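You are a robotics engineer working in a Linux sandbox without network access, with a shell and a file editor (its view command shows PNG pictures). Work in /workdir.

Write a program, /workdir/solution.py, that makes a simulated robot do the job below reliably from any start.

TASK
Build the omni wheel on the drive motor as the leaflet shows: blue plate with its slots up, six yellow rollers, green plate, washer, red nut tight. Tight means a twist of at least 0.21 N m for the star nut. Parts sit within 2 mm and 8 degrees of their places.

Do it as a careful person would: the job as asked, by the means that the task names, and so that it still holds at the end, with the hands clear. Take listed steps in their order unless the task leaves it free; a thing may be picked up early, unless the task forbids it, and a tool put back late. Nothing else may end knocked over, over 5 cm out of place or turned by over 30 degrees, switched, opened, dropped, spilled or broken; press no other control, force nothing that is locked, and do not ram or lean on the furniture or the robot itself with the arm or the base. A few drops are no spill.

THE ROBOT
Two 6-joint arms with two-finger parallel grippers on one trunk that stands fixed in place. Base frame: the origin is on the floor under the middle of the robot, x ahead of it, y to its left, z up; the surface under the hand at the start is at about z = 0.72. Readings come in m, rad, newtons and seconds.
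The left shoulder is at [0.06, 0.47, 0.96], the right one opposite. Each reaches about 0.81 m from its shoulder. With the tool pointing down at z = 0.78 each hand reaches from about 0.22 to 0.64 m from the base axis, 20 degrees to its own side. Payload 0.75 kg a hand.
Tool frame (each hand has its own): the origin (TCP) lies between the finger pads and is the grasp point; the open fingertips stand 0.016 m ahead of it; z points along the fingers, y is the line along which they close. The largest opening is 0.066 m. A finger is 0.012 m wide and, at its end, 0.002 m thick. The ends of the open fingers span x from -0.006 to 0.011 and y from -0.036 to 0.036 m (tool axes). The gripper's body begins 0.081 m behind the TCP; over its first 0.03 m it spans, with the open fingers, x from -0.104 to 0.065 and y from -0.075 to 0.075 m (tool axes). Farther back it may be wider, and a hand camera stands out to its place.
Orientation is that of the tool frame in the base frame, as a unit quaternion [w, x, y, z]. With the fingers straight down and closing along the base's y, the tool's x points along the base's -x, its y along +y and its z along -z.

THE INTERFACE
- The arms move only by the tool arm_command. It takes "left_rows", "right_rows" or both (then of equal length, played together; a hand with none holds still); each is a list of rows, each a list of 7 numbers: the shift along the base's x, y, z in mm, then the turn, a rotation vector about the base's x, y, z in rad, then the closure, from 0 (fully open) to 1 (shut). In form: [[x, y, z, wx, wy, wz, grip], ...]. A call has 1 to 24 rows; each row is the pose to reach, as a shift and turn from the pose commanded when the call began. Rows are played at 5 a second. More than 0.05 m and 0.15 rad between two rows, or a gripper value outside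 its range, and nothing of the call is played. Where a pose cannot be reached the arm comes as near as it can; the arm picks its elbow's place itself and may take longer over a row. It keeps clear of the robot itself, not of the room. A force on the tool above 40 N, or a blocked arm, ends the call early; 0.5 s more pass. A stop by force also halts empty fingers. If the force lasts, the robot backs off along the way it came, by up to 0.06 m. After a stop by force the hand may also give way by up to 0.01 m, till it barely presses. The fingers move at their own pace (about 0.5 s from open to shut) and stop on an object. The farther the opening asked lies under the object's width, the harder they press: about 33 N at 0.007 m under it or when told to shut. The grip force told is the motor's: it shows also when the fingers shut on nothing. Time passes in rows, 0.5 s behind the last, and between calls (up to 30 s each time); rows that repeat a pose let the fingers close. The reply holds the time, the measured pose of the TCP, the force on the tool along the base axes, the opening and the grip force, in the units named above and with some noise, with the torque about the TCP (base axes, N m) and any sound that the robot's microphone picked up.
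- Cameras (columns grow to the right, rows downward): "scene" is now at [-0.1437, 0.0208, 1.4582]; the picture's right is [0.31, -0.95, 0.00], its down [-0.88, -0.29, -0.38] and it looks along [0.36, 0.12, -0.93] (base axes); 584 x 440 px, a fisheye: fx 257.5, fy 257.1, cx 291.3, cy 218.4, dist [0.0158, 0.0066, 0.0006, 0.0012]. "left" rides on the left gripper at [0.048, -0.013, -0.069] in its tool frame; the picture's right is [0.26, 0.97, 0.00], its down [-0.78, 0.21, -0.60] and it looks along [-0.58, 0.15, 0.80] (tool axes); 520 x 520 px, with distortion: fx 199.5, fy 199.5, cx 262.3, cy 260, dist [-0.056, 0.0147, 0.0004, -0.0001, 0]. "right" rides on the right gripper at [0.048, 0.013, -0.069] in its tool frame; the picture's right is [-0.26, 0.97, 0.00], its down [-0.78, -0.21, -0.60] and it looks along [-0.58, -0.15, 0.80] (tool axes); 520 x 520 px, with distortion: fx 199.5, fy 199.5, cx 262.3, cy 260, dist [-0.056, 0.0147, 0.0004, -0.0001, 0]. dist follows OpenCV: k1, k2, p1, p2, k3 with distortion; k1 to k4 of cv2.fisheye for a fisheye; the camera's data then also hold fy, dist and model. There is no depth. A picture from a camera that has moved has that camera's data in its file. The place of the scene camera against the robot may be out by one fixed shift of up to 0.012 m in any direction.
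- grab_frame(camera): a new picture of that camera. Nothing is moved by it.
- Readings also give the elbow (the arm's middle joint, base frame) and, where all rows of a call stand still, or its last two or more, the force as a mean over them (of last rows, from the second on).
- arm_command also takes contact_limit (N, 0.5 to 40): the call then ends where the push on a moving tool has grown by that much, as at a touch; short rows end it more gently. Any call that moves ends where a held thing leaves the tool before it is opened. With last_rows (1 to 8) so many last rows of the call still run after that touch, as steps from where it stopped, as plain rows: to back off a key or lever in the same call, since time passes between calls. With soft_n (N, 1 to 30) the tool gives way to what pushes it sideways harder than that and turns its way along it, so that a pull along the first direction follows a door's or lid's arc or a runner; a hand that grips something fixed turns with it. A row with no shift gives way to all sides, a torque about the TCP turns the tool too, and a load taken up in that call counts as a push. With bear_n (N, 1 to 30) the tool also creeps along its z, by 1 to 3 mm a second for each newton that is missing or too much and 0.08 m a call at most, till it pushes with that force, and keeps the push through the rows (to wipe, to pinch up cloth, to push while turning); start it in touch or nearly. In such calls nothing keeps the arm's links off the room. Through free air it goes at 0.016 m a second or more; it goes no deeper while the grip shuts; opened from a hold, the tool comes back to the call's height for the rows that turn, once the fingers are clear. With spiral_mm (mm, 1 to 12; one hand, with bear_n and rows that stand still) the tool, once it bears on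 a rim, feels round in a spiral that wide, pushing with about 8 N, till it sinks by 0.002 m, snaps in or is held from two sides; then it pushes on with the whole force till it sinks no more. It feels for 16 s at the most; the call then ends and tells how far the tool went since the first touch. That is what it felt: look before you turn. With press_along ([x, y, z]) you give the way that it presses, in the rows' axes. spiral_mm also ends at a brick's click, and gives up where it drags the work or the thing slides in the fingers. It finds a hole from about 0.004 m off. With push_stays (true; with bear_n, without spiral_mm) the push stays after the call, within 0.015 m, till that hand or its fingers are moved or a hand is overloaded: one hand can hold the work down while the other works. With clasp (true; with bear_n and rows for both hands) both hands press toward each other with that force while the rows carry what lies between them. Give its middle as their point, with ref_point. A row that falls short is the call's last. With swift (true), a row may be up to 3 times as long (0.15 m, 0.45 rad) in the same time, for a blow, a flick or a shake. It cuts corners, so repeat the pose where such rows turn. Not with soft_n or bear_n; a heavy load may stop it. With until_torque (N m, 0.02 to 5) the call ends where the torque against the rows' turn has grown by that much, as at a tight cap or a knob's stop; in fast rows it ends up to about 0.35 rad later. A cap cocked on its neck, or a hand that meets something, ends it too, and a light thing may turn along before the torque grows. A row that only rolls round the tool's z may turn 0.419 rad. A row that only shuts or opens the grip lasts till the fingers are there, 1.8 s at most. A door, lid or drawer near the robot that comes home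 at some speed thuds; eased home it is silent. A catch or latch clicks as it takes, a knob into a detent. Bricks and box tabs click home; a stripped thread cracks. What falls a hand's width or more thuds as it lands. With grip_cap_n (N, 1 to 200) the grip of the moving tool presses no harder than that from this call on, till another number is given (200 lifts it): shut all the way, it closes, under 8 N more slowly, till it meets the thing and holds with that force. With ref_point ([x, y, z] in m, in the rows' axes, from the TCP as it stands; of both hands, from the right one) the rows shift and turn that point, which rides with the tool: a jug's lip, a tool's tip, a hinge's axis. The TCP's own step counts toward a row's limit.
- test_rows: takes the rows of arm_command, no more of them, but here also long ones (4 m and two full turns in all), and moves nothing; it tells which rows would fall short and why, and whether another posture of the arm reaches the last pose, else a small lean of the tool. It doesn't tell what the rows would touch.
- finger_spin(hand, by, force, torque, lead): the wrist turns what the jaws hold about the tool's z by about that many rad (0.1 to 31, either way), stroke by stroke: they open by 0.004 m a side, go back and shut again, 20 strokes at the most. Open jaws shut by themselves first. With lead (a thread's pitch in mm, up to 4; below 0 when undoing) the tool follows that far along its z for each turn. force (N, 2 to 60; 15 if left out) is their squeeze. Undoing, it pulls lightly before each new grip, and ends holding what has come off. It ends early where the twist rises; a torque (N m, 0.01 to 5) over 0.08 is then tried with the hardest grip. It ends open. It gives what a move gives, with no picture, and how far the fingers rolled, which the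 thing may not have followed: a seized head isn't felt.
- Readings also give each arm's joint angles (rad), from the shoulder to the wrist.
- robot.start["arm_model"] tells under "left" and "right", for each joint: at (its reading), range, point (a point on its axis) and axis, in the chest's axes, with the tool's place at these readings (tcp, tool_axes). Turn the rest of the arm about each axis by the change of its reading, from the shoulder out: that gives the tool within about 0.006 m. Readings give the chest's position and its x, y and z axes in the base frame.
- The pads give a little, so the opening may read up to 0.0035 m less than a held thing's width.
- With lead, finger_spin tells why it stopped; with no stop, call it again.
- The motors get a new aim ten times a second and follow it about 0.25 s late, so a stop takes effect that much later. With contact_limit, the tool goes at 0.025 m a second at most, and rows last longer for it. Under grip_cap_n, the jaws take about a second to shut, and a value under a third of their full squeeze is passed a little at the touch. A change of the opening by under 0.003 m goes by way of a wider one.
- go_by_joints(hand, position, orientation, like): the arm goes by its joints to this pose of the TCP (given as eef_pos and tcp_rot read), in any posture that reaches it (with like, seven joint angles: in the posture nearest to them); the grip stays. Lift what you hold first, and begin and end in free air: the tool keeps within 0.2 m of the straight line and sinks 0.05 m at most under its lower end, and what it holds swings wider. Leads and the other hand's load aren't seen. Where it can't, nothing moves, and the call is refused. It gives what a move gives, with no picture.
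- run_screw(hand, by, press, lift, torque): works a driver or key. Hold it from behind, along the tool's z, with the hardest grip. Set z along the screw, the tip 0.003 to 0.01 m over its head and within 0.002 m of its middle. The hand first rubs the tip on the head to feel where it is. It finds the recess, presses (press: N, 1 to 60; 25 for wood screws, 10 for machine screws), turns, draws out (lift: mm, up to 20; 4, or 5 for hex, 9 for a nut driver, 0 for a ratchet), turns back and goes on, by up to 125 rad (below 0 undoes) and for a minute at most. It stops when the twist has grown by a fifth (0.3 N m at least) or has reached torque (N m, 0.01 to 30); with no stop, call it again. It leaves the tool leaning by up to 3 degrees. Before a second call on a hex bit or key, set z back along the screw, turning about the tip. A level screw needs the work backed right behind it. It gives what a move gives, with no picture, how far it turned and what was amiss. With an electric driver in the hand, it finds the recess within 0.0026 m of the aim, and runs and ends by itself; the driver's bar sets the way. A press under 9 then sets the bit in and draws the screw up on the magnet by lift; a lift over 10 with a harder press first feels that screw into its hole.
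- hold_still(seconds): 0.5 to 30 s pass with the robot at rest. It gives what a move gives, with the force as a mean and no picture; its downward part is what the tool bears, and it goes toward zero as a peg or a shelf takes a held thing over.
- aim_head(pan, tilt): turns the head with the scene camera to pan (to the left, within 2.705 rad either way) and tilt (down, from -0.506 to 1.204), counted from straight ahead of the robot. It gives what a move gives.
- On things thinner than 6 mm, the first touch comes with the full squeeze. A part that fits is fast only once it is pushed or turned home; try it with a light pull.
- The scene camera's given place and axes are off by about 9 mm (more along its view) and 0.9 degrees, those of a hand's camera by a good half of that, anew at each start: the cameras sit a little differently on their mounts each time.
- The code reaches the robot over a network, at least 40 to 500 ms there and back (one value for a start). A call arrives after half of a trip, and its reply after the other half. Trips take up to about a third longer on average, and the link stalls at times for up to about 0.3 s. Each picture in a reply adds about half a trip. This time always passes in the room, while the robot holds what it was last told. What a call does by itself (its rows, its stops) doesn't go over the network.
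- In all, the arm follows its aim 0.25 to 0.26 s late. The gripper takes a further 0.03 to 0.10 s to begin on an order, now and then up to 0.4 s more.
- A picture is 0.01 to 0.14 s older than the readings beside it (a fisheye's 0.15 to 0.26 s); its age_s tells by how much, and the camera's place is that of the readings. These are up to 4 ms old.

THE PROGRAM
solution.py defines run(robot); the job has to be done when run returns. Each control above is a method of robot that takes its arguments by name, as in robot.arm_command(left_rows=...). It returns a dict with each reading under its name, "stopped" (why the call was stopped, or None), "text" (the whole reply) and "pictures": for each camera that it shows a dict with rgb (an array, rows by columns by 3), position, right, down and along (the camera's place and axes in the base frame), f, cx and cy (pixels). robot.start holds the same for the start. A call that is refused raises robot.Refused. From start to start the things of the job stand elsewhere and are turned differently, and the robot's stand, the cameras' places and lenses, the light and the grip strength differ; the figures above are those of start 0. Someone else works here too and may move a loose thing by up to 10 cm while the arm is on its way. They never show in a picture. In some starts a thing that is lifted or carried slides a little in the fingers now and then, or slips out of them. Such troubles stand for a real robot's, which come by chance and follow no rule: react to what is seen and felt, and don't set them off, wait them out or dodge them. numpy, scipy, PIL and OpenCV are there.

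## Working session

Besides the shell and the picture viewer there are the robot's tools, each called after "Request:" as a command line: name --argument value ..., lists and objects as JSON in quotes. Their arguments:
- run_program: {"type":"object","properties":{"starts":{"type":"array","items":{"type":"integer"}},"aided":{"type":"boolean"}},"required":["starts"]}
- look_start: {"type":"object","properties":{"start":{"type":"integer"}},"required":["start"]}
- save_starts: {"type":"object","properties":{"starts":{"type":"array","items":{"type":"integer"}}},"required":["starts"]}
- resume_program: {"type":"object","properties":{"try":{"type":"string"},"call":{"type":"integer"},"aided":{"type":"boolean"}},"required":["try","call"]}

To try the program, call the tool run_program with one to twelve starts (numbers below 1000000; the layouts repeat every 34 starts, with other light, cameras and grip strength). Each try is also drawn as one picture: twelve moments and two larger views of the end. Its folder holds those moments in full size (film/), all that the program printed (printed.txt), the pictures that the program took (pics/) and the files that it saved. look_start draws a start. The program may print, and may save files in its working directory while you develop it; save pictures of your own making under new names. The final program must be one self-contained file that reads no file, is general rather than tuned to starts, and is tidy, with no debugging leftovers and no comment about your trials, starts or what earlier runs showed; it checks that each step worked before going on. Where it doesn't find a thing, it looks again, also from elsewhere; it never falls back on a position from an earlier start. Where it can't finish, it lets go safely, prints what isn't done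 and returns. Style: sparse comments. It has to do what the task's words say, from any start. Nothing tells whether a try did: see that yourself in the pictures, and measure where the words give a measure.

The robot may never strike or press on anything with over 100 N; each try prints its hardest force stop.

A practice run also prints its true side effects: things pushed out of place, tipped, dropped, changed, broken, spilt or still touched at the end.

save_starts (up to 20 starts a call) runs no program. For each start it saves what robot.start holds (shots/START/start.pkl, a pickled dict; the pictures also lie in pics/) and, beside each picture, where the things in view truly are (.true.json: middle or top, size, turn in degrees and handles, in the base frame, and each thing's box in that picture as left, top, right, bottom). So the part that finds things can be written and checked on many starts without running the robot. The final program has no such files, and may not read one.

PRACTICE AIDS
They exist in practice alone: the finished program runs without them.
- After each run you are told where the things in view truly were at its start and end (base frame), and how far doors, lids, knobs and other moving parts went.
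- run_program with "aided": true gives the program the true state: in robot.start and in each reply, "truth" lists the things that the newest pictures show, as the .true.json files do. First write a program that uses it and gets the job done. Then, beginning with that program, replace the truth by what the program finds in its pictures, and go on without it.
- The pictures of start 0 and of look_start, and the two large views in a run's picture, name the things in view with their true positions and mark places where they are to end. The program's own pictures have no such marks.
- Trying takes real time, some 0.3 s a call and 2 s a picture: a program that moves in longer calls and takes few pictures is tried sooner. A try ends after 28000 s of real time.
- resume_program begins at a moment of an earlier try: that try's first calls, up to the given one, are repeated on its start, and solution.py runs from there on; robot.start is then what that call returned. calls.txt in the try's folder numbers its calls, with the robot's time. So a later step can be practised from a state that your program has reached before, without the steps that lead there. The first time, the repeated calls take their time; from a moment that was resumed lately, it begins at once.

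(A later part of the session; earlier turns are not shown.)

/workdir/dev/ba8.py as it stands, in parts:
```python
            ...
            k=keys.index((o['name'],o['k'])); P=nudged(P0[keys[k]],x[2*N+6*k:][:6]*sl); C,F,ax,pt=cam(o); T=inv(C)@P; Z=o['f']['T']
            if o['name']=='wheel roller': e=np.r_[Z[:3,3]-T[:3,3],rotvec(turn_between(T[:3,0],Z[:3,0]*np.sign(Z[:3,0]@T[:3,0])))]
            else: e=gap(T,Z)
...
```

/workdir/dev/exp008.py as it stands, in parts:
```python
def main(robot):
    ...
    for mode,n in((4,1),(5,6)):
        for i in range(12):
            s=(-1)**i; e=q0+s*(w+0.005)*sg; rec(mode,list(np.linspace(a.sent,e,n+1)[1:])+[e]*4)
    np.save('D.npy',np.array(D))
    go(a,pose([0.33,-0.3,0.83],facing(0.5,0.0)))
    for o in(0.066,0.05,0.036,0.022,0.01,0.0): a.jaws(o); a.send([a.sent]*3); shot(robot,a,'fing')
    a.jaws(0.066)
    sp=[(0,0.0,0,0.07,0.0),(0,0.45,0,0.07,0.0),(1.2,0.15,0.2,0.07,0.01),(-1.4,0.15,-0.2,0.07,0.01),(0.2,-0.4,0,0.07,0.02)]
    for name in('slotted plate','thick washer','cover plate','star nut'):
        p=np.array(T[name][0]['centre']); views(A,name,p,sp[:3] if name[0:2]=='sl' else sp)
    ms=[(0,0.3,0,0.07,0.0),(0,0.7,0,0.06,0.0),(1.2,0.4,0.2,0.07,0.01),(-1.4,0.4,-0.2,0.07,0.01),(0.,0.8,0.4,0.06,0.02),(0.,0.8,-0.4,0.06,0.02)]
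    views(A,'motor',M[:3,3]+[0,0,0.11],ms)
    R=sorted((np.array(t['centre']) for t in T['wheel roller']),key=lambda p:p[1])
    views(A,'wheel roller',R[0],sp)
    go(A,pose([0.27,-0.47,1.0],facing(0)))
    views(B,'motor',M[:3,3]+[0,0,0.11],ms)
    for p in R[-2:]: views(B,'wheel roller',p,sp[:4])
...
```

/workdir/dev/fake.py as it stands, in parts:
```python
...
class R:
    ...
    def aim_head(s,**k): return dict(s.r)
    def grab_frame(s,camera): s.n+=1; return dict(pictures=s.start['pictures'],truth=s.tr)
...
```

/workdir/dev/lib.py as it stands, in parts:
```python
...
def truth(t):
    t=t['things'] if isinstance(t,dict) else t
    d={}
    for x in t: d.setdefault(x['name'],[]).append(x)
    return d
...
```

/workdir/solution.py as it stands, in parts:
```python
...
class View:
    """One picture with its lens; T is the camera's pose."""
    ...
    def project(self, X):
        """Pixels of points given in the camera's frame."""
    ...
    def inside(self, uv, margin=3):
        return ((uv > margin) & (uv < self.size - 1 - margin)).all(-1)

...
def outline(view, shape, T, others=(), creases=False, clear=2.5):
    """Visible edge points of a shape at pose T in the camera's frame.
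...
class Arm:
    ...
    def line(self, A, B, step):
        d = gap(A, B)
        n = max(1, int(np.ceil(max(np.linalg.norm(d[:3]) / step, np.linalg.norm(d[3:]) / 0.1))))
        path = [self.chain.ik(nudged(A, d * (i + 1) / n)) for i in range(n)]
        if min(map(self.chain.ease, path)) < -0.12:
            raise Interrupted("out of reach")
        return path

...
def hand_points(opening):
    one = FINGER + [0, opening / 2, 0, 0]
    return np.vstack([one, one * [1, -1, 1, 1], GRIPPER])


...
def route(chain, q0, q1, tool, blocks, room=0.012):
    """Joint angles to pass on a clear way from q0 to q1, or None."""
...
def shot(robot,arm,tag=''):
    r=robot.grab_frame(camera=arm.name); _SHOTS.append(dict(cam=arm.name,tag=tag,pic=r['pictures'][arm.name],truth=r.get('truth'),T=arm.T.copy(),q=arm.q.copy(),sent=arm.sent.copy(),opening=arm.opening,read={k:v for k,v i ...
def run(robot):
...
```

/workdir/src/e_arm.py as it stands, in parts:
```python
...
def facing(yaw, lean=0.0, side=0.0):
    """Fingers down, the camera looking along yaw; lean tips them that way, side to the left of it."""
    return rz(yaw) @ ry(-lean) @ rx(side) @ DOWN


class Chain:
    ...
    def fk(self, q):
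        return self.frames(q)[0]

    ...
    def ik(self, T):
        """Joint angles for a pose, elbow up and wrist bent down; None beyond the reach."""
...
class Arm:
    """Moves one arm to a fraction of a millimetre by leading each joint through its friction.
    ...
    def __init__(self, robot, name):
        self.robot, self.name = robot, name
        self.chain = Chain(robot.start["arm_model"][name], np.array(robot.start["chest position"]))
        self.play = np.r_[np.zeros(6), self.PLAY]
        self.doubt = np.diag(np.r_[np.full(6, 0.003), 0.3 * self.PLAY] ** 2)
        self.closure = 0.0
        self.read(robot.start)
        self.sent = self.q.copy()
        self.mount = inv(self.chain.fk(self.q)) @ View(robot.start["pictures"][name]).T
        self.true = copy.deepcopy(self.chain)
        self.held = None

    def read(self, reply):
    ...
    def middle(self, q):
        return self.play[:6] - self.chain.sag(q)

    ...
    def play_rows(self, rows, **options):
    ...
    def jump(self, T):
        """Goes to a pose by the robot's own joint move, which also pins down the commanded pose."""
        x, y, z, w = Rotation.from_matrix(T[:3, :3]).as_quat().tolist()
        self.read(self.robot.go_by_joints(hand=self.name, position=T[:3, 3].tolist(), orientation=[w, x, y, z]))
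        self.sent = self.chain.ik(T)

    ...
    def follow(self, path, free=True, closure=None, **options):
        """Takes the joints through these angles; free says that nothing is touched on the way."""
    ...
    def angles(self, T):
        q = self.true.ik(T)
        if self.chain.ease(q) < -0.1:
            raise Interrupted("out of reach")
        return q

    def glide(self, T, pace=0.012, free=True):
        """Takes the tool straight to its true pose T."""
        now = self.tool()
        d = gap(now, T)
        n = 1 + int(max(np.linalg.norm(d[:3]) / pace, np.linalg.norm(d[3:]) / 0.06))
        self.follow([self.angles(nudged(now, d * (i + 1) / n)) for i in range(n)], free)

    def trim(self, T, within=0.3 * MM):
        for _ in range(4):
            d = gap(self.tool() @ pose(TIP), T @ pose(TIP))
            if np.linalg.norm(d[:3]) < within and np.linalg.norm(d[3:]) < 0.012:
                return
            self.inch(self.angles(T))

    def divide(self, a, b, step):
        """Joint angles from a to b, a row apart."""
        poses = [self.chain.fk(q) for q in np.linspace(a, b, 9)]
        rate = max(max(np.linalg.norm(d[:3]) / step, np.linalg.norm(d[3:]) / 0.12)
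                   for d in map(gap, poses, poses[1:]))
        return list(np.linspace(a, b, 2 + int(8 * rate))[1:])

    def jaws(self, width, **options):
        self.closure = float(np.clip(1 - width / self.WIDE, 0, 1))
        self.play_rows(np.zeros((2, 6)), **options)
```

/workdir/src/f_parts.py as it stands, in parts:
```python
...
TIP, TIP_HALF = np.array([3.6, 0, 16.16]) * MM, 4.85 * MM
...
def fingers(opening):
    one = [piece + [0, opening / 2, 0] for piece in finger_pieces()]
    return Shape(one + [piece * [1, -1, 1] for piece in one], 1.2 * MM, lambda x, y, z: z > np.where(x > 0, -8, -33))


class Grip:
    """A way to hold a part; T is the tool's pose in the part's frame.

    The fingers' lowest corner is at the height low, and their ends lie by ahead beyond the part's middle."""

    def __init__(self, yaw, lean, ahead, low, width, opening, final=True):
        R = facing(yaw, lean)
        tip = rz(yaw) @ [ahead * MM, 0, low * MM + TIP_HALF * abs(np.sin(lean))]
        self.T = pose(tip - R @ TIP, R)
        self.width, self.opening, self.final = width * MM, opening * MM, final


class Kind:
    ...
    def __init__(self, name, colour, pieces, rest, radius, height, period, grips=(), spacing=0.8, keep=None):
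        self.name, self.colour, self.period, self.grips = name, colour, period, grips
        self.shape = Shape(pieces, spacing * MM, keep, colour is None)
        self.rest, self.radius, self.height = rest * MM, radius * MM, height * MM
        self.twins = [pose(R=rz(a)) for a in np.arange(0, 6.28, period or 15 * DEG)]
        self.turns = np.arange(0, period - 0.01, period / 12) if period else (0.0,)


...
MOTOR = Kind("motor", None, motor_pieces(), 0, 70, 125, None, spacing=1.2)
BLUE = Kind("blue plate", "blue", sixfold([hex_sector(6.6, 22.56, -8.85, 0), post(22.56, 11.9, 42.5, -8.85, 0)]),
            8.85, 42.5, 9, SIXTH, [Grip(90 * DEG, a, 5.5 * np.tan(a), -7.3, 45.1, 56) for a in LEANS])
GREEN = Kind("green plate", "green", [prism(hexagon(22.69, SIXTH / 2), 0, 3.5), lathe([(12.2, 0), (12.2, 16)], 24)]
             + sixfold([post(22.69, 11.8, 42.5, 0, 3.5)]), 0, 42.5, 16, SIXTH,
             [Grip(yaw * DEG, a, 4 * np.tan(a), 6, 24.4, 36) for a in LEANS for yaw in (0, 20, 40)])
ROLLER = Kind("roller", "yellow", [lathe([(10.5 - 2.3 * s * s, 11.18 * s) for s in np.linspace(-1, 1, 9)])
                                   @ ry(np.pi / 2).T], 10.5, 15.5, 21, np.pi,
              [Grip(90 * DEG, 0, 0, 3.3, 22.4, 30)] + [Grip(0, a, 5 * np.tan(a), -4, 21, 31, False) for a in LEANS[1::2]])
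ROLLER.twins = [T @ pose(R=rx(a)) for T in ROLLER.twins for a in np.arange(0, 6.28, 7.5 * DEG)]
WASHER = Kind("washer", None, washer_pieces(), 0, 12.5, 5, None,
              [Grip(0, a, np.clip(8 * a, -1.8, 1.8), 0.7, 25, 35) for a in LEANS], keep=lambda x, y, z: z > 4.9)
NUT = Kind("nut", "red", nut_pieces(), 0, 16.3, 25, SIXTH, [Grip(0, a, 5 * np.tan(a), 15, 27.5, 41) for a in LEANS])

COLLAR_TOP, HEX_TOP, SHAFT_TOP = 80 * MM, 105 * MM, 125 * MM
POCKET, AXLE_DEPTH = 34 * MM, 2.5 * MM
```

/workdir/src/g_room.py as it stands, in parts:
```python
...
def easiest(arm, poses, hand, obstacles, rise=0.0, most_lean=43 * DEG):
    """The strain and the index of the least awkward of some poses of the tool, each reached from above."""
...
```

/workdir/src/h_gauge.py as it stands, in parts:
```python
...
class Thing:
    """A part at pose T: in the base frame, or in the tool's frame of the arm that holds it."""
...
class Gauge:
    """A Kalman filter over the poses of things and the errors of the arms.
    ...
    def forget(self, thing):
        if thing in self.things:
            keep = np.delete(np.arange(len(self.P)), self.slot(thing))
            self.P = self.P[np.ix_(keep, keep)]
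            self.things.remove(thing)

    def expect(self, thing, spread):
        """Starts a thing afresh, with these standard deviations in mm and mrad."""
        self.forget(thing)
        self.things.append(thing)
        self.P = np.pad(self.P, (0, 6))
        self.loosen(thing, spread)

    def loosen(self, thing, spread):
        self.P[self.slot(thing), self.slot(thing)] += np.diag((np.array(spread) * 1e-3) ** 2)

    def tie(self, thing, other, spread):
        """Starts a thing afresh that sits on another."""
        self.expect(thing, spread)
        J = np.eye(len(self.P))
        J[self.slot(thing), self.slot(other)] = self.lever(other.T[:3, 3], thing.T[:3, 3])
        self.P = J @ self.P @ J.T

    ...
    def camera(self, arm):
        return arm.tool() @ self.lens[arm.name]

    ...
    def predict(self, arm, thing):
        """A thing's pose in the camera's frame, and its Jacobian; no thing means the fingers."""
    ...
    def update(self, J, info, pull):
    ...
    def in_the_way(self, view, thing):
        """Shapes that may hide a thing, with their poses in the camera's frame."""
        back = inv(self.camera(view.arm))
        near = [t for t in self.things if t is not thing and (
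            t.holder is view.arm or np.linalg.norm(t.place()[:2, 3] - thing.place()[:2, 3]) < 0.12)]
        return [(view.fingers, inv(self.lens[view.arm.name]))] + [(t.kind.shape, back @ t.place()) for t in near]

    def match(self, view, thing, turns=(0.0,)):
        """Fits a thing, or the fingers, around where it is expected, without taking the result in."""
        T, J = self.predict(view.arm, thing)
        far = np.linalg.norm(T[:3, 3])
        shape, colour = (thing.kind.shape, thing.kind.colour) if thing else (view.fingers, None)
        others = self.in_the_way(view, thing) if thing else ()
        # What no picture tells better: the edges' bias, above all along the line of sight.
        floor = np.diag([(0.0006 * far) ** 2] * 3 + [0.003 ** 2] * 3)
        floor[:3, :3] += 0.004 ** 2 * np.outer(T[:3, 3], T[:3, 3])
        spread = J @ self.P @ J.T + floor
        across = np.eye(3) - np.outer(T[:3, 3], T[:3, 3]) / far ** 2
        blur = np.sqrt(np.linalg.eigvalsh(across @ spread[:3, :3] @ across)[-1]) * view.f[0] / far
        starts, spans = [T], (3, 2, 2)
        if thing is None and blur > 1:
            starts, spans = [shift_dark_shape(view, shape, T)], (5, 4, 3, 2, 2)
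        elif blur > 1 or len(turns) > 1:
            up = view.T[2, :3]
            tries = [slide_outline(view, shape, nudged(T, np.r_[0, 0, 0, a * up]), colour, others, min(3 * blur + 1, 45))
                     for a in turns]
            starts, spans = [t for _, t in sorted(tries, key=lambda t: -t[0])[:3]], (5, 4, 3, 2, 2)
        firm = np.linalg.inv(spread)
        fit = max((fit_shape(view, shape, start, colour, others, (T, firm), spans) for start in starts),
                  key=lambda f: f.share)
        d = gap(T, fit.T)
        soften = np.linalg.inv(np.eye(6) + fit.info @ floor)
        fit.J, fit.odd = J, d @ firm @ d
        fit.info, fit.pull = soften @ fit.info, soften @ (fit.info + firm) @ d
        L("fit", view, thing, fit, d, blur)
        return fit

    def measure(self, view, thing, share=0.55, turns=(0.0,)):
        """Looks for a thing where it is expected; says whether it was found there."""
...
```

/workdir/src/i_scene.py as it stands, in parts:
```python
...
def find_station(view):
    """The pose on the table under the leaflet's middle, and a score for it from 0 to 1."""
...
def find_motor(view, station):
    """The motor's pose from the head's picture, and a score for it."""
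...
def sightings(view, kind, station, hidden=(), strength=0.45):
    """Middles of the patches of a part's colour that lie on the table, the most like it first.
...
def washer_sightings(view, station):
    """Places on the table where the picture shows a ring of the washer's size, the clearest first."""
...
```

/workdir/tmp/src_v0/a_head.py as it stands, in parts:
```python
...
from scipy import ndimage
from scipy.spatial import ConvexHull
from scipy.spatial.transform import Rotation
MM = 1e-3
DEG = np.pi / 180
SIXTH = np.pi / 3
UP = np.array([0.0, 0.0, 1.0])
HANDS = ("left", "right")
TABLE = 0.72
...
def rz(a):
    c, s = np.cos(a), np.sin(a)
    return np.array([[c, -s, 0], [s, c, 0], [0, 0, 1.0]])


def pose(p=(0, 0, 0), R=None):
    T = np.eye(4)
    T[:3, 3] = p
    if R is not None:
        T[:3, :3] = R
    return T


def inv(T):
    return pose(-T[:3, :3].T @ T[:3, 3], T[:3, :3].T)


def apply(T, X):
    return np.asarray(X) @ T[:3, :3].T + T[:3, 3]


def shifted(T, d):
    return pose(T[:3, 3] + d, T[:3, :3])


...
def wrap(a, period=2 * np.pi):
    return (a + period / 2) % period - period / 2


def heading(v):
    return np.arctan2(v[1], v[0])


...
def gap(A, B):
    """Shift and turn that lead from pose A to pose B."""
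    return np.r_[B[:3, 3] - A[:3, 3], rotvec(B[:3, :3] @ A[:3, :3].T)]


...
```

```bash
cd /workdir; cat > src/k_job.py <<'E'
# ---------------------------------------------------------------- the job

HOVER = 38 * MM
RELAY = 25.0


class Trouble(Exception):
    """A step didn't work out."""


class Seat:
    """A place for a part: the pose T on a base thing, or in the base frame.

    On the way down the robot looks at the heights in looks, and feels at those in probes whether the
    part still follows. The fingers stay above the height floor, counted like these from the seat."""

    def __init__(self, base, T, looks, probes=(), floor=-100):
        self.base, self.T, self.floor = base, T, floor * MM
        self.looks, self.probes = np.array(looks) * MM, np.array(probes) * MM

    def place(self):
        return self.base.T @ self.T if self.base else self.T

    def tool(self, grip, up=0.0):
        """The tool's pose, grip being that in the part's frame."""
        place = self.place()
        T = place @ grip
        lowest = apply(T, TIP)[2] - TIP_HALF * abs(T[2, 0]) - 0.015 * abs(T[2, 1])
        return shifted(T, max(up, place[2, 3] + self.floor + 0.6 * MM - lowest) * UP)


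class Job:
    def __init__(self, robot):
        self.robot = robot
        self.arms = [Arm(robot, name) for name in HANDS]
        self.gauge = Gauge(self.arms)
        self.station = self.motor = self.active = None
        self.head_shift = np.zeros(3)
        self.margin = 0.02
        self.tuned, self.loose, self.built, self.leads = [], [], [], {}

    # ------------------------------------------------------------ getting about

    def obstacles(self, *without):
        return [(FURNITURE, self.station)] + [(t.kind.shape, t.T) for t in self.gauge.things
                                              if not t.holder and t not in without]

    def hand(self, arm, margin=0.0):
        load = (arm.held.kind, arm.held.T) if arm.held else ()
        return hand_points(arm.opening, *load) + [0, 0, 0, margin + self.margin]

    @staticmethod
    def home(arm):
        return arm.chain.ik(pose((0.27, arm.chain.shoulder[1], 1.0), facing(0)))

    def travel(self, arm, q):
        if self.active is not arm:
            self.park()
        self.active = arm
        way = route(arm.true, arm.q, q, self.hand(arm), self.obstacles())
        if way is None:
            raise Trouble("there is no clear way")
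        arm.follow([s for a, b in zip([arm.q] + way, way) if a is not b for s in arm.divide(a, b, 0.04)])

    def park(self):
        if self.active:
            self.travel(self.active, self.home(self.active))
        self.active = None

    def nearest(self, p):
        return min(self.arms, key=lambda arm: max(np.linalg.norm((p - arm.true.shoulder)[:2]), 0.55)
                   - 0.02 * (arm is self.active))

    # ------------------------------------------------------------ looking

    def picture(self, arm):
        return self.gauge.take(arm, self.robot.grab_frame(camera=arm.name)["pictures"][arm.name])

    def look_at(self, arm, p, distance=0.11, swing=0.0):
        """A picture of the point p, taken about that far from the fingers."""
        toward = heading(p - arm.true.shoulder)
        for yaws, farther in (([swing], 0), ([swing / 2], 0), ([0, -0.5, 0.5], 0), ([0, -0.5, 0.5], 0.04), ([0], 0.1)):
            turns = [facing(toward + yaw, lean) for yaw in yaws for lean in np.arange(0, 1.01, 0.125)]
            poses = [pose(p - R[:, 2] * (distance + farther), R) for R in turns]
            _, i = easiest(arm, poses, self.hand(arm, 0.008), self.obstacles(), most_lean=1.05)
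            if i is not None:
                self.travel(arm, arm.angles(poses[i]))
                return self.picture(arm)
        raise Trouble("a place is out of sight")

    def overview(self, strength=0.45):
        """Looks over the table with the head and notes where parts seem to lie."""
        self.park()
        view = View(self.robot.grab_frame(camera="scene")["pictures"]["scene"])
        if self.station is None:
            station, score = find_station(view)
            if score < 0.3:
                raise Trouble("the leaflet is not in sight")
            self.head_shift = (TABLE - station[2, 3]) * UP
            self.station = shifted(station, self.head_shift)
        view.T = shifted(view.T, self.head_shift)
        if self.motor is None:
            self.motor = Thing(MOTOR, find_motor(view, self.station)[0])
            self.gauge.expect(self.motor, [16, 16, 2, 2, 2, 60])
        self.leads = {kind: sightings(view, kind, self.station, (), strength) for kind in (BLUE, ROLLER, GREEN, NUT)}
        L("leads", {kind.name: np.round(p, 3).tolist() for kind, p in self.leads.items()})

    def tune(self, arm):
        """Learns an arm's errors from several looks at the motor."""
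        if arm in self.tuned:
            return
        if arm.opening < 0.05:
            arm.jaws(arm.WIDE)
        seen = 0
        for distance, swing in ((0.15, 0.0), (0.11, 0.8), (0.11, -0.8), (0.2, 0.4), (0.2, -0.4), (0.13, 0.0)):
            guess = self.motor.T
            view = self.look_at(arm, guess[:3, 3] + 0.06 * UP, distance, swing)
            if self.gauge.measure(view, self.motor, 0.5):
                seen += 1
                if self.margin:
                    shift = (self.motor.T - guess)[:3, 3] * [1, 1, 0]
                    self.head_shift, self.station = self.head_shift + shift, shifted(self.station, shift)
                    self.leads = {kind: [p + shift for p in points] for kind, points in self.leads.items()}
                    self.margin *= seen < 2
            if seen == 3:
                self.tuned.append(arm)
                return
        raise Trouble("the motor can't be made out")

    def find_again(self, view, thing):
        """Measures a thing that may have shifted a little."""
        gauge = self.gauge
        gauge.loosen(thing, [0.4, 0.4, 0.4, 12, 12, 12])
        if gauge.measure(view, thing):
            return True
        gauge.loosen(thing, [3, 3, 3, 120, 120, 120])
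        return gauge.measure(view, thing, 0.6, wrap(thing.kind.turns, thing.kind.period or 1))

    def drop(self, thing):
        self.gauge.forget(thing)
        self.loose = [t for t in self.loose if t is not thing]

    def spot(self, view, washer=False):
        """Takes in all loose parts that a hand's picture shows well."""
        for thing in self.loose:
            if self.gauge.in_sight(view, thing) > 0.7 and not self.find_again(view, thing):
                self.drop(thing)
        for kind in (BLUE, GREEN, NUT, ROLLER) + (WASHER,) * washer:
            hidden = [(view.fingers, view.arm.tool())] + [(t.kind.shape, t.T) for t in self.gauge.things]
            for p in washer_sightings(view, self.station) if kind is WASHER else sightings(view, kind, self.station, hidden):
                sight = p - view.T[:3, 3]
                thing = Thing(kind, pose(p + (kind.rest - kind.height / 2) * UP))
                if np.linalg.norm(sight) > 0.33 or self.overlaps(thing):
                    continue
                lean = 120 if kind is ROLLER else 30
                self.gauge.expect(thing, [3, 3, 3, lean, lean, 200], 0.011 * sight / sight[2])
                if self.gauge.measure(view, thing, 0.8 if kind is WASHER else 0.65, kind.turns) and not self.overlaps(thing):
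                    self.loose.append(thing)
                    L("spotted", thing)
                else:
                    self.gauge.forget(thing)

    def overlaps(self, thing):
        return any(np.linalg.norm((t.T - thing.T)[:3, 3]) < t.kind.radius
                   for t in self.loose + self.built if t is not thing)

    def lying(self, kind):
        return [t for t in self.loose if t.kind is kind]

    def follow_leads(self, kind, wanted):
        leads = self.leads.setdefault(kind, [])
        while leads and len(self.lying(kind)) < wanted:
            p = leads.pop(0)
            if all(np.linalg.norm((t.T[:3, 3] - p)[:2]) > 0.02 for t in self.lying(kind)):
                self.inspect(p, kind)

    def inspect(self, p, kind, distance=0.12):
        arm = self.nearest(p)
        self.tune(arm)
        arm.jaws(arm.WIDE)
        self.spot(self.look_at(arm, p, distance), kind in (BLUE, WASHER) and not self.lying(WASHER))

    def search(self, kind, wanted):
        """Looks for loose parts of a kind, ever more widely as long as none is known."""
        self.follow_leads(kind, wanted)
        for strength in (0.45, 0.15):
            if not self.lying(kind) and kind.colour:
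                self.overview(strength)
                self.follow_leads(kind, wanted)
        sweep = apply(self.station, [(x, y, 0) for y in np.arange(-0.58, 0.2, 0.15) for x in (-0.22, -0.03)])
        for p in sweep:
            if self.lying(kind):
                return
            try:
                self.inspect(p, kind, 0.17)
            except Trouble:
                continue
        if not self.lying(kind):
            raise Trouble(f"no {kind.name} is to be seen")

    # ------------------------------------------------------------ planning

    def taking(self, arm, thing, grip):
        """The strain of a grip on a thing, and the best pose of the tool for it in the thing's frame."""
        ways = [twin @ grip.T for twin in thing.kind.twins]
        strain, i = easiest(arm, [thing.T @ T for T in ways], hand_points(grip.opening), self.obstacles(thing), HOVER)
        return strain, None if i is None else ways[i]

    def placing(self, arm, seat, kind, grip, held):
        """The same for setting down a part on which the tool has the pose held; gives the part's turn."""
        hand = hand_points(grip.width + 5 * MM)
        poses = [seat.tool(twin @ held) for twin in kind.twins]
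        strain, i = easiest(arm, poses, hand, self.obstacles(seat.base if kind is not NUT else None), seat.looks[0])
        return strain, None if i is None else kind.twins[i]

    def choose(self, things, seats):
        """The arm, thing, grip and seat to go on with."""
        kind = things[0].kind
        best = np.full((len(things), len(seats)), 1e3)
        ways = {}
        for arm in self.arms:
            for grip in kind.grips:
                take = [self.taking(arm, thing, grip)[0] for thing in things]
                if min(take) == np.inf:
                    continue
                put = [self.placing(arm, seat, kind, grip, grip.T)[0] if grip.final else np.inf for seat in seats]
                strain = np.add.outer(take, np.minimum(put, RELAY)) + 0.3 * (arm is not self.active)
                ways.update({(i, j): (arm, things[i], grip, seats[j]) for i, j in np.argwhere(strain < best)})
                best = np.minimum(best, strain)
        pairs = [pair for pair in zip(*linear_sum_assignment(best)) if pair in ways]
        L("choose", best.round(1).tolist())
        if not pairs:
            raise Trouble(f"the {kind.name} is out of reach")

        def urgency(pair):
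            arm, thing, _, seat = ways[pair]
            astray = thing.T[2, 3] > TABLE + 0.05
            return astray, best[pair] < RELAY, arm is self.active, np.linalg.norm(seat.place()[:3, 3] - arm.true.shoulder)

        return ways[max(pairs, key=urgency)]

    # ------------------------------------------------------------ handling

    def fetch(self, arm, thing, grip):
        self.tune(arm)
        arm.jaws(grip.opening)
        for _ in range(4):
            _, way = self.taking(arm, thing, grip)
            if way is None:
                raise Trouble(f"the {thing.kind.name} can't be gripped that way")
            above = shifted(thing.T @ way, HOVER * UP)
            if np.abs(gap(arm.tool(), above) / np.repeat([0.004, 0.2], 3)).max() > 1:
                self.travel(arm, arm.angles(above))
            elif _:
                break
            self.look_for(arm, thing)
        else:
            raise Trouble(f"the {thing.kind.name} doesn't lie still")
        brink = grip.depth + 2 * MM
        arm.glide(shifted(thing.T @ way, brink * UP))
        self.look_for(arm, thing)
        arm.trim(shifted(thing.T @ way, brink * UP), 0.8 * MM)
        arm.glide(thing.T @ way, 0.005)
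        arm.trim(thing.T @ way, 0.5 * MM)
        L("at grip", mmdeg(gap(arm.tool() @ pose(TIP), thing.T @ way @ pose(TIP))))
        arm.jaws(0)
        L("closed", arm.opening, arm.squeeze)
        if not -5 * MM < arm.opening - grip.width < 2 * MM:
            arm.jaws(grip.opening)
            raise Trouble(f"the grip on the {thing.kind.name} failed")
        self.drop(thing)
        thing.T = inv(arm.tool()) @ thing.T
        thing.T[1, 3] = 0
        thing.holder, arm.held, arm.grip = arm, thing, grip
        self.gauge.expect(thing, [1, 0.4, 1, 30, 60, 30])
        arm.glide(shifted(arm.tool(), HOVER * UP), free=False)
        self.look_down(arm)

    def look_for(self, arm, thing):
        view = self.picture(arm)
        if not self.find_again(view, thing):
            self.lose(thing)
            raise Trouble(f"the {thing.kind.name} is no longer where it was")
        L("seen", thing)

    def lose(self, thing):
        p = thing.place()[:3, 3]
        self.drop(thing)
        self.leads.setdefault(thing.kind, []).insert(0, np.r_[p[:2], TABLE + 0.01])

    def look_down(self, arm, seat=None):
        """Measures the part in the hand and what it is to go on."""
        view = self.picture(arm)
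        if not self.find_again(view, arm.held):
            raise Trouble(f"the {arm.held.kind.name} can't be made out in the hand")
        L("held", mmdeg(gap(pose(), arm.held.T @ arm.grip.T)), arm.held)
        if seat and seat.base:
            self.gauge.measure(view, self.motor, 0.45)
            if seat.base is not self.motor and not self.find_again(view, seat.base):
                raise Trouble(f"the {seat.base.kind.name} can't be made out")

    def lower(self, arm, seat, twin):
        """Takes the part in the hand down to its seat."""
        thing = arm.held

        def aim(up):
            return seat.tool(twin @ inv(thing.T), up)

        self.travel(arm, arm.angles(aim(seat.looks[0])))
        for up in seat.looks:
            if up != seat.looks[0]:
                arm.glide(aim(up), 0.008)
            for _ in range(3):
                self.look_down(arm, seat)
                off = gap(arm.tool() @ thing.T, aim(up) @ thing.T)
                L("off", up, mmdeg(off))
                arm.trim(aim(up), (0.25 if up == seat.looks[-1] else 1) * MM)
                if np.linalg.norm(off[:3]) < 2.5 * MM and np.linalg.norm(off[3:]) < 0.04:
                    break
        for up in (*seat.probes, 0):
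            arm.glide(shifted(aim(up), -0.7 * MM * UP), 0.004, free=False)
            short = -gap(arm.tool() @ thing.T, aim(up) @ thing.T)
            L("probe", up, mmdeg(short))
            if short[2] > 1.5 * MM:
                raise Trouble(f"the {thing.kind.name} doesn't go down")

    def let_go(self, arm, seat):
        thing = arm.held
        arm.jaws(arm.grip.width + 5 * MM)
        thing.T, thing.holder, arm.held = thing.place(), None, None
        thing.T[2, 3] = seat.place()[2, 3]
        self.gauge.tie(thing, seat.base or self.motor, [1, 1, 2, 30, 30, 40])
        self.loose.append(thing)
        arm.glide(shifted(arm.tool(), max(seat.looks[0], HOVER) * UP), 0.008, free=False)
        arm.jaws(arm.WIDE)
        view = self.picture(arm)
        if seat.base and seat.base is not self.motor:
            self.find_again(view, seat.base)
        if not self.find_again(view, thing):
            self.lose(thing)
            raise Trouble(f"the {thing.kind.name} is not where it was set down")
        return thing

    @staticmethod
    def sits(thing, seat):
        d = min((gap(seat.place() @ twin, thing.T) for twin in thing.kind.twins), key=lambda d: np.linalg.norm(d[3:]))
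        L("sits", mmdeg(d), thing)
        return np.linalg.norm(d[:3]) < 1.9 * MM and np.linalg.norm(d[3:5]) < 0.11

    def mount(self, kind, seats):
        """Brings parts of a kind to these seats."""
        seats, seat = list(seats), None
        for _ in range(5 + 4 * len(seats)):
            L("checkpoint", self, kind, seats)
            if not seats:
                return
            try:
                arm = self.active
                if not (arm and arm.held):
                    self.search(kind, len(seats))
                    arm, thing, grip, seat = self.choose(self.lying(kind), seats)
                    L("plan", arm.name, thing, kind.grips.index(grip), seats.index(seat))
                    self.fetch(arm, thing, grip)
                    L("checkpoint", self, kind, seats)
                seat = seat or seats[0]
                _, twin = self.placing(arm, seat, kind, arm.grip, inv(arm.held.T)) if arm.grip.final else (0, None)
                if twin is None:
                    self.relay(arm, seats)
                    continue
                self.lower(arm, seat, twin)
                thing = self.let_go(arm, seat)
                if not self.sits(thing, seat):
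                    raise Trouble(f"the {kind.name} doesn't sit right")
                self.loose.remove(thing)
                self.built.append(thing)
                seats.remove(seat)
            except (Trouble, Interrupted) as trouble:
                L("trouble", trouble)
                self.recover()
        raise Trouble(f"the {kind.name} is not in its place")

    def relay(self, arm, seats):
        raise RuntimeError("relay")

    def recover(self):
        raise RuntimeError("recover")

    def begin(self):
        for arm in self.arms:
            self.gauge.measure(self.gauge.take(arm, self.robot.start["pictures"][arm.name]), None)
            arm.jump(arm.chain.fk(arm.q + [0, -0.15, 0.12, 0, 0.03, 0]))
            arm.follow(arm.divide(arm.q, self.home(arm), 0.045))
        self.robot.aim_head(pan=0, tilt=0.9)
        self.overview()

    def seats(self, kind):
        if kind is BLUE:
            return [Seat(self.motor, pose((COLLAR_TOP + BLUE.rest) * UP, rz(SIXTH / 2)), (56, 28), (20,))]
        plate = self.built[0]
        if kind is ROLLER:
            return [Seat(plate, twin @ pose((POCKET, 0, -AXLE_DEPTH), rz(np.pi / 2)), (40, 15), (6,), AXLE_DEPTH / MM)
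                    for twin in BLUE.twins]
        if kind is GREEN:
            return [Seat(plate, pose(), (46, 19), (12, 4))]
        return [Seat(self.motor, pose(HEX_TOP * UP), (34, 23), (16,), 0)]

    def build(self):
        self.begin()
        for kind in (BLUE, ROLLER, GREEN, WASHER):
            self.mount(kind, self.seats(kind))


E
python3 - <<'E'
p='/workdir/src/a_head.py'; s=open(p).read()
s=s.replace("from scipy.spatial import ConvexHull","from scipy.optimize import linear_sum_assignment\nfrom scipy.spatial import ConvexHull")
open(p,'w').write(s)
p='/workdir/src/f_parts.py'; s=open(p).read()
s=s.replace('''    The fingers' lowest corner is at the height low, and their ends lie by ahead beyond the part's middle."""

    def __init__(self, yaw, lean, ahead, low, width, opening, final=True):''','''    The fingers reach down from the height top to low, and their ends lie by ahead beyond the part's middle.
    A grip that isn't final only serves to bring the part nearer."""

    def __init__(self, yaw, lean, ahead, top, low, width, opening, final=True):''')
s=s.replace("self.width, self.opening, self.final = width * MM, opening * MM, final","self.depth, self.width, self.opening, self.final = (top - low) * MM, width * MM, opening * MM, final")
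s=s.replace("5.5 * np.tan(a), -7.3","5.5 * np.tan(a), 0, -7.3").replace("4 * np.tan(a), 6,","4 * np.tan(a), 16, 6,").replace("0, 0, 3.3, 22.4","0, 0, 10.5, 3.3, 22.4").replace("5 * np.tan(a), -4,","5 * np.tan(a), 10.5, -4,").replace("1.8), 0.7,","1.8), 5, 0.7,").replace("5 * np.tan(a), 15,","5 * np.tan(a), 25, 15,")
s=s.replace("if period else (0.0,)","if period else np.zeros(1)")
open(p,'w').write(s)
p='/workdir/src/h_gauge.py'; s=open(p).read()
s=s.replace('''    def expect(self, thing, spread):
        """Starts a thing afresh, with these standard deviations in mm and mrad."""''','''    def expect(self, thing, spread, along=np.zeros(3)):
        """Starts a thing afresh, with these standard deviations in mm and mrad, and one more along a line."""''')
s=s.replace('''        self.loosen(thing, spread)

''','''        self.P[-6:-3, -6:-3] = np.outer(along, along)
        self.loosen(thing, spread)

''',1)
s=s.replace('''    def match(self''','''    def in_sight(self, view, thing):
        """The share of a thing's outline that nothing known hides."""
        T, shape = self.predict(view.arm, thing)[0], thing.kind.shape
        if T[2, 3] < 0.02 or np.linalg.norm(T[:3, 3]) > 0.3 or not view.inside(view.project(T[:3, 3]), 40):
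            return 0.0
        return len(outline(view, shape, T, self.in_the_way(view, thing))[0]) / max(len(outline(view, shape, T)[0]), 1)

    def match(self''')
open(p,'w').write(s)
p='/workdir/src/e_arm.py'; s=open(p).read()
s=s.replace("        self.held = None\n","        self.held = self.grip = None\n")
s=s.replace('''        self.closure = float(np.clip(1 - width / self.WIDE, 0, 1))
        self.play_rows(np.zeros((2, 6)), **options)''','''        closure = float(np.clip(1 - width / self.WIDE, 0, 1))
        if closure != self.closure:
            self.closure = closure
            self.play_rows(np.zeros((2, 6)), **options)''')
open(p,'w').write(s)
E
cat > dev/xl.py <<'E'
import pickle,time,io,base64,zlib,traceback,os
np.set_printoptions(precision=4,suppress=True,linewidth=200)
_LOG=[]; _FITS=[]; _CALLS=[]; _REC=[None]
_NAMES={'blue plate':'slotted plate','roller':'wheel roller','green plate':'cover plate','washer':'thick washer','nut':'star nut'}
_MID={'blue plate':-4.0,'roller':0,'green plate':8,'washer':2.5,'nut':12.5}
def mmdeg(g): return np.round(g*[1e3,1e3,1e3,1/DEG,1/DEG,1/DEG],1).tolist()
def _show(x):
    if isinstance(x,Thing):
        T=x.place(); p=apply(T,[0,0,_MID.get(x.kind.name,0)*MM]); s=f"{x.kind.name}@{np.round(p*1e3,1).tolist()} yaw {heading(T[:3,0])/DEG:.1f} tilt {(np.arcsin(abs(T[2,0])) if x.kind is ROLLER else np.arccos(min(T[2,2],1)))/DEG:.1f}"
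        tr=[t for t in (_REC[0].truth or []) if t['name']==_NAMES.get(x.kind.name)]
        if tr:
            t=min(tr,key=lambda t:np.linalg.norm(t['centre']-p)); s+=f" | err {np.round((p-t['centre'])*1e3,1).tolist()} yaw {wrap(heading(T[:3,0])-t['yaw']*DEG,x.kind.period or 1e-9)/DEG:.1f} tilt {t['tilt']}"
        return s
    return str(x)
class _P(pickle.Pickler):
    def persistent_id(s,o):
        if o is _REC[0]: return 'robot'
        return s.names.get(id(o))
class _U(pickle.Unpickler):
    def persistent_load(s,n): return _REC[0] if n=='robot' else _named()[n]
def _named():
    d={k:v for k,v in globals().items() if isinstance(v,(Kind,Shape)) or (isinstance(v,type) and v.__module__==Job.__module__)}
    for k,v in list(d.items()):
        if isinstance(v,Kind): d.update({f'{k}.{i}':g for i,g in enumerate(v.grips)})
    return d
def _flush():
    open('log.txt','w').write('\n'.join(_LOG)+'\n'); pickle.dump((_FITS,_CALLS),open('log.pkl','wb'))
def L(*a):
    r=_REC[0]
    if a[0]=='fit':
        _,view,thing,fit,d,blur=a; name=thing.kind.name if thing else 'fingers'
        _FITS.append(dict(n=r.pic,cam=view.arm.name,name=name,T=fit.T,share=fit.share,count=fit.count,odd=fit.odd,blur=blur,d=d,opening=view.arm.opening,lens=r.job.gauge.lens[view.arm.name],camera=r.job.gauge.camera(view.arm),
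            others=[(t.kind.name,t.place()) for t in r.job.gauge.things if t is not thing]))
        _LOG.append(f"{r.n:4d}      fit#{len(_FITS)-1} {name} pic {r.pic} share {fit.share:.2f} n {fit.count:.0f} odd {fit.odd:.0f} blur {blur:.1f} d {mmdeg(d)}")
    elif a[0]=='checkpoint':
        b=io.BytesIO(); p=_P(b); p.names={id(v):k for k,v in _named().items()}
        for arm in a[1].arms: arm.reply={k:v for k,v in arm.reply.items() if k not in('pictures','truth')}
        p.dump(a[1:]); open(f'ck{r.n}.pkl','wb').write(b.getvalue()); _LOG.append(f'{r.n:4d} {r.clock:5.0f} checkpoint'); _flush()
    else: _LOG.append(f'{r.n:4d} {r.clock:5.0f} '+' '.join(map(_show,a)))
class Recorder:
    def __init__(s,robot,n=0): s._r=robot; s.start=robot.start; s.Refused=robot.Refused; s.n=n; s.pic=0; s.clock=robot.start.get('clock',0); s.truth=None
    def __getattr__(s,name):
        f=getattr(s._r,name)
        def call(**k):
            s.n+=1; r=f(**k); s.clock=r.get('clock',s.clock)
            if name=='grab_frame':
                s.pic=s.n
                if r.get('truth'): s.truth=r['truth']['things'] if isinstance(r['truth'],dict) else r['truth']
            _CALLS.append((s.n,name,k,{a:b for a,b in r.items() if a!='pictures'}))
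            if r.get('stopped'): L('STOPPED',r['stopped'])
            if 'sound' in r and r['sound']: L('SOUND',r['sound'])
            return r
        return call
def run(robot):
    t0=time.time(); r=_REC[0]=Recorder(robot,_RESUME[0] if _RESUME else 0)
    try:
        if _RESUME:
            state=_U(io.BytesIO(zlib.decompress(base64.b64decode(_RESUME[1])))).load(); r.job=state[0]; resume(*state)
        else:
            r.job=Job(r); main(r.job)
    except Exception:
        L(traceback.format_exc()); print(traceback.format_exc()[-160:])
    _flush(); print('real',round(time.time()-t0),'sim',round(r.clock),'calls',r.n)
def main(job): job.build()
def resume(job,kind,seats):
    job.mount(kind,seats); order=[BLUE,ROLLER,GREEN,WASHER]
    for kind in order[order.index(kind)+1:]: job.mount(kind,job.seats(kind))
E
cat > dev/mk.sh <<'E'
# dev/mk.sh [exp.py|-] [runfolder call]
cd /workdir; cat $(ls src/*.py | grep -v z_run) dev/xl.py > solution.py
if [ -n "$1" ] && [ "$1" != "-" ]; then cat $1 >> solution.py; fi
if [ -n "$2" ]; then python3 -c "
import base64,zlib;print('_RESUME=($3,',base64.b64encode(zlib.compress(open('runs/$2/ck$3.pkl','rb').read())),')')" >> solution.py; else echo "_RESUME=None" >> solution.py; fi
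python3 -m py_compile solution.py; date
E
cat > tmp/t.py <<'E'
exec(open('dev/lib.py').read())
# planning statistics with the true places
class R: pass
KN={'slotted plate':BLUE,'wheel roller':ROLLER,'cover plate':GREEN,'thick washer':WASHER,'star nut':NUT}
MID={BLUE:-4.0,ROLLER:0,GREEN:8,WASHER:2.5,NUT:12.5}
for s in range(34):
    r=R(); r.start=pickle.load(open(f'shots/{s}/start.pkl','rb')); tr=json.load(open(f'shots/{s}/pics/000_scene.true.json'))['things']; t=truth(tr)
    if 'wheel leaflet' not in t: continue
    job=Job(r); l=t['wheel leaflet'][0]; job.station=pose([*l['centre'][:2],0.72],rz((l['yaw']+90)*DEG)); job.margin=0
    job.motor=Thing(MOTOR,pose(apply(job.station,BESIDE_LEAFLET))); job.gauge.expect(job.motor,[1]*6)
    for x in tr:
        if x['name'] in KN:
            k=KN[x['name']]; th=Thing(k,pose(np.array(x['centre'])-MID[k]*MM*UP,rz(x['yaw']*DEG))); job.gauge.expect(th,[1]*6); job.loose.append(th)
    out=[]; t0=time.time()
    for kind in (BLUE,ROLLER,GREEN,WASHER):
        seats=job.seats(kind)
        while seats:
            if not job.lying(kind): break
            try: arm,th,grip,seat=job.choose(job.lying(kind),seats)
            except Trouble as e: out.append('X'+kind.name[0]); th=job.lying(kind)[0]; seat=seats[0]
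            else:
                a,w=job.taking(arm,th,grip); b,tw=job.placing(arm,seat,kind,grip,grip.T) if grip.final else (np.inf,None); job.active=arm
                la=np.arccos(-(th.T@w)[2,2])/DEG; lb=np.arccos(-seat.tool(tw@grip.T)[2,2])/DEG if tw is not None else np.nan
                ok=min(job.placing(A,seat,kind,g,g.T)[0] for A in job.arms for g in kind.grips if g.final)
                out.append(f'{arm.name[0]}{kind.name[0].upper()}{la:.0f}/{lb:.0f}'+('!' if ok==np.inf else ''))
            th.T=seat.place(); job.loose.remove(th); job.built.append(th); seats.remove(seat)
    print(s,' '.join(out),round(time.time()-t0,1))
E
python3 tmp/t.py
```

```text
0 rB16/16 rR15/30 rR0/15 lR8/23 lR15/23 lR8/0 lR8/15 rG15/15 rW15/15 7.6
1 rB23/23 rR8/23 lR0/23 lR8/8 lR15/15 rR40/nan Xr rG35/35 rW23/23 5.8
2 lB23/23 lR8/15 lR0/15 lR8/15 lR0/15 rR32/nan rG29/29 rW29/29 7.2
3 lB8/8 lR30/0 lR8/8 lR8/8 lR0/0 lG15/15 lW8/8 8.9
4 rB15/15 rR8/0 rR8/8 rR0/0 lR8/30 lR8/nan lR8/nan rG15/15 rW8/8 9.3
5 rB29/29 rR15/38 rR15/23 rR23/30 lR8/30 lR8/23 lR15/nan! rG23/23 rW29/29 6.6
6 lB23/23 lR15/15 lR0/8 lR15/8 lR15/8 lR15/8 lR15/8 rG29/29 rW23/23 9.0
7 rB16/16 rR15/8 rR8/15 lR0/30 lR15/23 Xr rG8/8 rW15/15 5.1
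8 rB16/16 rR8/15 rR8/15 lR8/30 lR8/nan rR22/nan rG35/35 rW15/15 5.3
10 rB16/16 rR8/23 rR8/15 rR23/15 lR8/30 lR8/30 lR0/23 rG15/15 rW8/8 8.1
11 rB8/8 rR15/23 rR8/8 rR30/15 lR8/8 lR8/15 rR36/nan rG15/15 rW8/8 8.2
12 rB8/8 rR8/15 rR0/0 rR23/15 rR0/15 lR0/15 rR18/nan rG40/40 rW8/8 10.5
13 rB8/8 rR8/8 rR8/8 rR23/8 lR0/nan lR8/nan Xr rG8/8 rW8/8 7.1
14 rB8/8 rR15/15 rR8/8 rR8/15 lR8/23 Xr Xr rG8/8 rW8/8 9.8
15 rB8/8 rR23/8 rR0/0 rR0/8 rR0/8 lR8/38 lR8/nan Xg rW8/8 8.9
16 rB8/8 rR0/8 rR15/8 rR23/8 lR0/nan lR0/nan Xr rG35/35 rW8/8 7.6
17 rB8/8 rR8/8 rR0/8 lR0/38 lR0/nan rG15/15 rW8/8 5.8
18 rB16/16 rR23/30 rR0/15 rR30/23 lR8/23 lR15/0 lR8/15 rG23/23 rW15/15 9.6
19 rB15/15 rR8/23 rR8/15 rR15/15 lR8/38 lR8/nan Xr rG29/29 rW15/15 6.3
20 rB23/23 rR8/23 rR23/23 lR8/23 lR8/8 lR0/15 lR30/nan rG23/23 rW23/23 8.7
21 rB8/8 rR23/8 rR8/15 lR8/30 lR15/15 lR8/15 Xr rG16/16 rW8/8 9.2
22 rB29/29 lR15/15 lR0/15 lR8/8 lR15/15 lR8/0 lR15/15 rG29/29 rW29/29 12.5
23 rB29/29 lR0/15 lR15/8 lR8/0 lR8/15 Xr Xr rG29/29 rW29/29 7.3
24 lB23/23 lR15/23 lR8/23 lR0/30 lR15/0 lR8/15 rR8/30 rG35/35 rW35/35 7.0
25 rB16/16 rR8/23 rR0/8 lR8/37 lR8/37 lR8/23 Xr rG15/15 rW8/8 9.3
26 lB15/15 lR15/0 lR0/8 lR8/8 lR15/0 lR15/8 Xr lG23/23 lW29/29 11.9
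27 rB16/16 rR15/15 rR23/15 lR8/37 lR0/23 lR15/nan lR8/nan rG16/16 rW16/16 7.4
28 rB16/16 rR0/23 rR8/8 rR15/15 lR15/30 lR8/23 rG16/16 rW15/15 8.4
29 rB8/8 rR15/23 rR0/8 rR8/8 rR8/8 lR8/38 lR15/30 rG15/15 rW8/8 10.0
31 rB16/16 rR15/23 rR0/15 rR0/8 lR8/30 lR0/30 lR15/23 rG15/15 rW8/8 11.4
32 rB8/8 rR15/23 rR8/8 rR0/8 lR15/37 lR8/23 lR8/23 rG8/8 rW8/8 11.3
33 rB8/8 rR23/8 rR23/8 lR0/38 Xr Xr rG15/15 rW8/8 11.0
```

```bash
cd /workdir
sh dev/mk.sh
```

```text
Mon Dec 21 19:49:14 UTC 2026
```

Request:
run_program --starts '[0,18,31]' --aided true

```text
start 0: the program ran to its end; ended at 69 s after 41 calls; force stops 0; side effects: ow lower is still touched; picture: runs/010_start0/film.png
truly, at the start (base frame, m): slotted plate middle [0.392, -0.138, 0.742], turned -71.0 degrees; wheel roller middle [0.278, 0.31, 0.73], turned -59.0 degrees; wheel roller middle [0.281, 0.178, 0.73], turned 8.0 degrees; wheel roller middle [0.286, 0.049, 0.73], turned -111.0 degrees; wheel roller middle [0.364, 0.063, 0.73], turned -4.0 degrees; wheel roller middle [0.332, 0.163, 0.739], turned 120.0 degrees; wheel roller middle [0.417, 0.138, 0.73], turned 88.0 degrees; cover plate middle [0.558, -0.148, 0.728], turned 31.0 degrees; thick washer middle [0.406, -0.222, 0.741], turned -81.0 degrees; star nut middle [0.355, -0.014, 0.732], turned 143.0 degrees; plate holder middle [0.397, -0.167, 0.731], turned -81.0 degrees; roller holder middle [0.355, 0.2, 0.726], turned -90.0 degrees; wheel leaflet middle [0.543, 0.301, 0.853], turned -90.0 degrees
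truly, at the end (base frame, m): slotted plate middle [0.45, 0.015, 0.826], turned 30.0 degrees; wheel roller middle [0.278, 0.31, 0.73], turned -59.0 degrees; wheel roller middle [0.281, 0.178, 0.73], turned 8.0 degrees; wheel roller middle [0.286, 0.049, 0.73], turned -111.0 degrees; wheel roller middle [0.364, 0.063, 0.73], turned -4.0 degrees; wheel roller middle [0.332, 0.163, 0.739], turned 120.0 degrees; wheel roller middle [0.417, 0.138, 0.73], turned 88.0 degrees; cover plate middle [0.558, -0.148, 0.728], turned 31.0 degrees; thick washer middle [0.406, -0.222, 0.741], turned -81.0 degrees; star nut middle [0.355, -0.014, 0.732], turned 143.0 degrees; plate holder middle [0.397, -0.167, 0.731], turned -81.0 degrees; roller holder middle [0.355, 0.2, 0.726], turned -90.0 degrees; wheel leaflet middle [0.543, 0.301, 0.853], turned -90.0 degrees
, line 1524, in mount
    self.recover()
    ~~~~~~~~~~~~^^
  File "solution.py", line 1531, in recover
    raise RuntimeError("recover")
RuntimeError: recover

real 114 sim 69 calls 41

start 18: the program ran to its end; ended at 77 s after 39 calls; force stops 0; side effects: ow lower is still touched; ow lower does not stay where it was left; picture: runs/010_start18/film.png
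truly, at the start (base frame, m): slotted plate middle [0.384, -0.109, 0.742], turned -90.0 degrees; wheel roller middle [0.34, -0.002, 0.73], turned -163.0 degrees; wheel roller middle [0.32, 0.064, 0.73], turned 148.0 degrees; wheel roller middle [0.371, 0.322, 0.73], turned 155.0 degrees; wheel roller middle [0.384, 0.077, 0.73], turned -56.0 degrees; wheel roller middle [0.274, 0.116, 0.73], turned 67.0 degrees; wheel roller middle [0.271, 0.276, 0.73], turned -132.0 degrees; cover plate middle [0.535, -0.115, 0.728], turned 129.0 degrees; thick washer middle [0.369, -0.192, 0.741], turned -100.0 degrees; star nut middle [0.531, -0.26, 0.732], turned -68.0 degrees; plate holder middle [0.379, -0.138, 0.731], turned -100.0 degrees; wheel leaflet middle [0.54, 0.305, 0.853], turned -90.0 degrees; roller holder middle [0.355, 0.2, 0.726], turned -90.0 degrees
truly, at the end (base frame, m): slotted plate middle [0.45, 0.015, 0.818], turned -157.0 degrees; wheel roller middle [0.34, -0.002, 0.73], turned -163.0 degrees; wheel roller middle [0.32, 0.064, 0.73], turned 148.0 degrees; wheel roller middle [0.371, 0.322, 0.73], turned 155.0 degrees; wheel roller middle [0.384, 0.077, 0.73], turned -56.0 degrees; wheel roller middle [0.274, 0.116, 0.73], turned 67.0 degrees; wheel roller middle [0.271, 0.276, 0.73], turned -132.0 degrees; cover plate middle [0.535, -0.115, 0.728], turned 129.0 degrees; thick washer middle [0.369, -0.192, 0.741], turned -100.0 degrees; star nut middle [0.531, -0.26, 0.732], turned -68.0 degrees; plate holder middle [0.379, -0.138, 0.731], turned -100.0 degrees; roller holder middle [0.355, 0.2, 0.726], turned -90.0 degrees; wheel leaflet middle [0.54, 0.305, 0.853], turned -90.0 degrees
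, line 1524, in mount
    self.recover()
    ~~~~~~~~~~~~^^
  File "solution.py", line 1531, in recover
    raise RuntimeError("recover")
RuntimeError: recover

real 125 sim 76 calls 39

start 31: the program ran to its end; ended at 82 s after 52 calls; force stops 0; side effects: ow lower is still touched; picture: runs/010_start31/film.png
truly, at the start (base frame, m): slotted plate middle [0.351, -0.147, 0.742], turned -60.0 degrees; wheel roller middle [0.327, 0.29, 0.73], turned -86.0 degrees; wheel roller middle [0.386, 0.041, 0.73], turned -158.0 degrees; wheel roller middle [0.318, 0.03, 0.73], turned -131.0 degrees; wheel roller middle [0.375, 0.284, 0.73], turned -120.0 degrees; wheel roller middle [0.361, -0.018, 0.73], turned 15.0 degrees; wheel roller middle [0.471, -0.145, 0.731], turned -166.0 degrees; cover plate middle [0.544, -0.203, 0.728], turned -98.0 degrees; thick washer middle [0.381, -0.227, 0.741], turned -70.0 degrees; star nut middle [0.566, -0.346, 0.732], turned 82.0 degrees; plate holder middle [0.362, -0.175, 0.731], turned -70.0 degrees; roller holder middle [0.355, 0.15, 0.726], turned -90.0 degrees; wheel leaflet middle [0.541, 0.255, 0.853], turned -90.0 degrees
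truly, at the end (base frame, m): slotted plate middle [0.45, -0.035, 0.826], turned -150.0 degrees; wheel roller middle [0.327, 0.29, 0.73], turned -86.0 degrees; wheel roller middle [0.386, 0.041, 0.73], turned -158.0 degrees; wheel roller middle [0.318, 0.03, 0.73], turned -131.0 degrees; wheel roller middle [0.375, 0.284, 0.73], turned -120.0 degrees; wheel roller middle [0.361, -0.018, 0.73], turned 15.0 degrees; wheel roller middle [0.471, -0.145, 0.731], turned -166.0 degrees; cover plate middle [0.544, -0.203, 0.728], turned -98.0 degrees; thick washer middle [0.381, -0.227, 0.741], turned -70.0 degrees; star nut middle [0.566, -0.346, 0.732], turned 82.0 degrees; plate holder middle [0.362, -0.175, 0.731], turned -70.0 degrees; roller holder middle [0.355, 0.15, 0.726], turned -90.0 degrees; wheel leaflet middle [0.541, 0.255, 0.853], turned -90.0 degrees
, line 1524, in mount
    self.recover()
    ~~~~~~~~~~~~^^
  File "solution.py", line 1531, in recover
    raise RuntimeError("recover")
RuntimeError: recover

real 142 sim 82 calls 52
```

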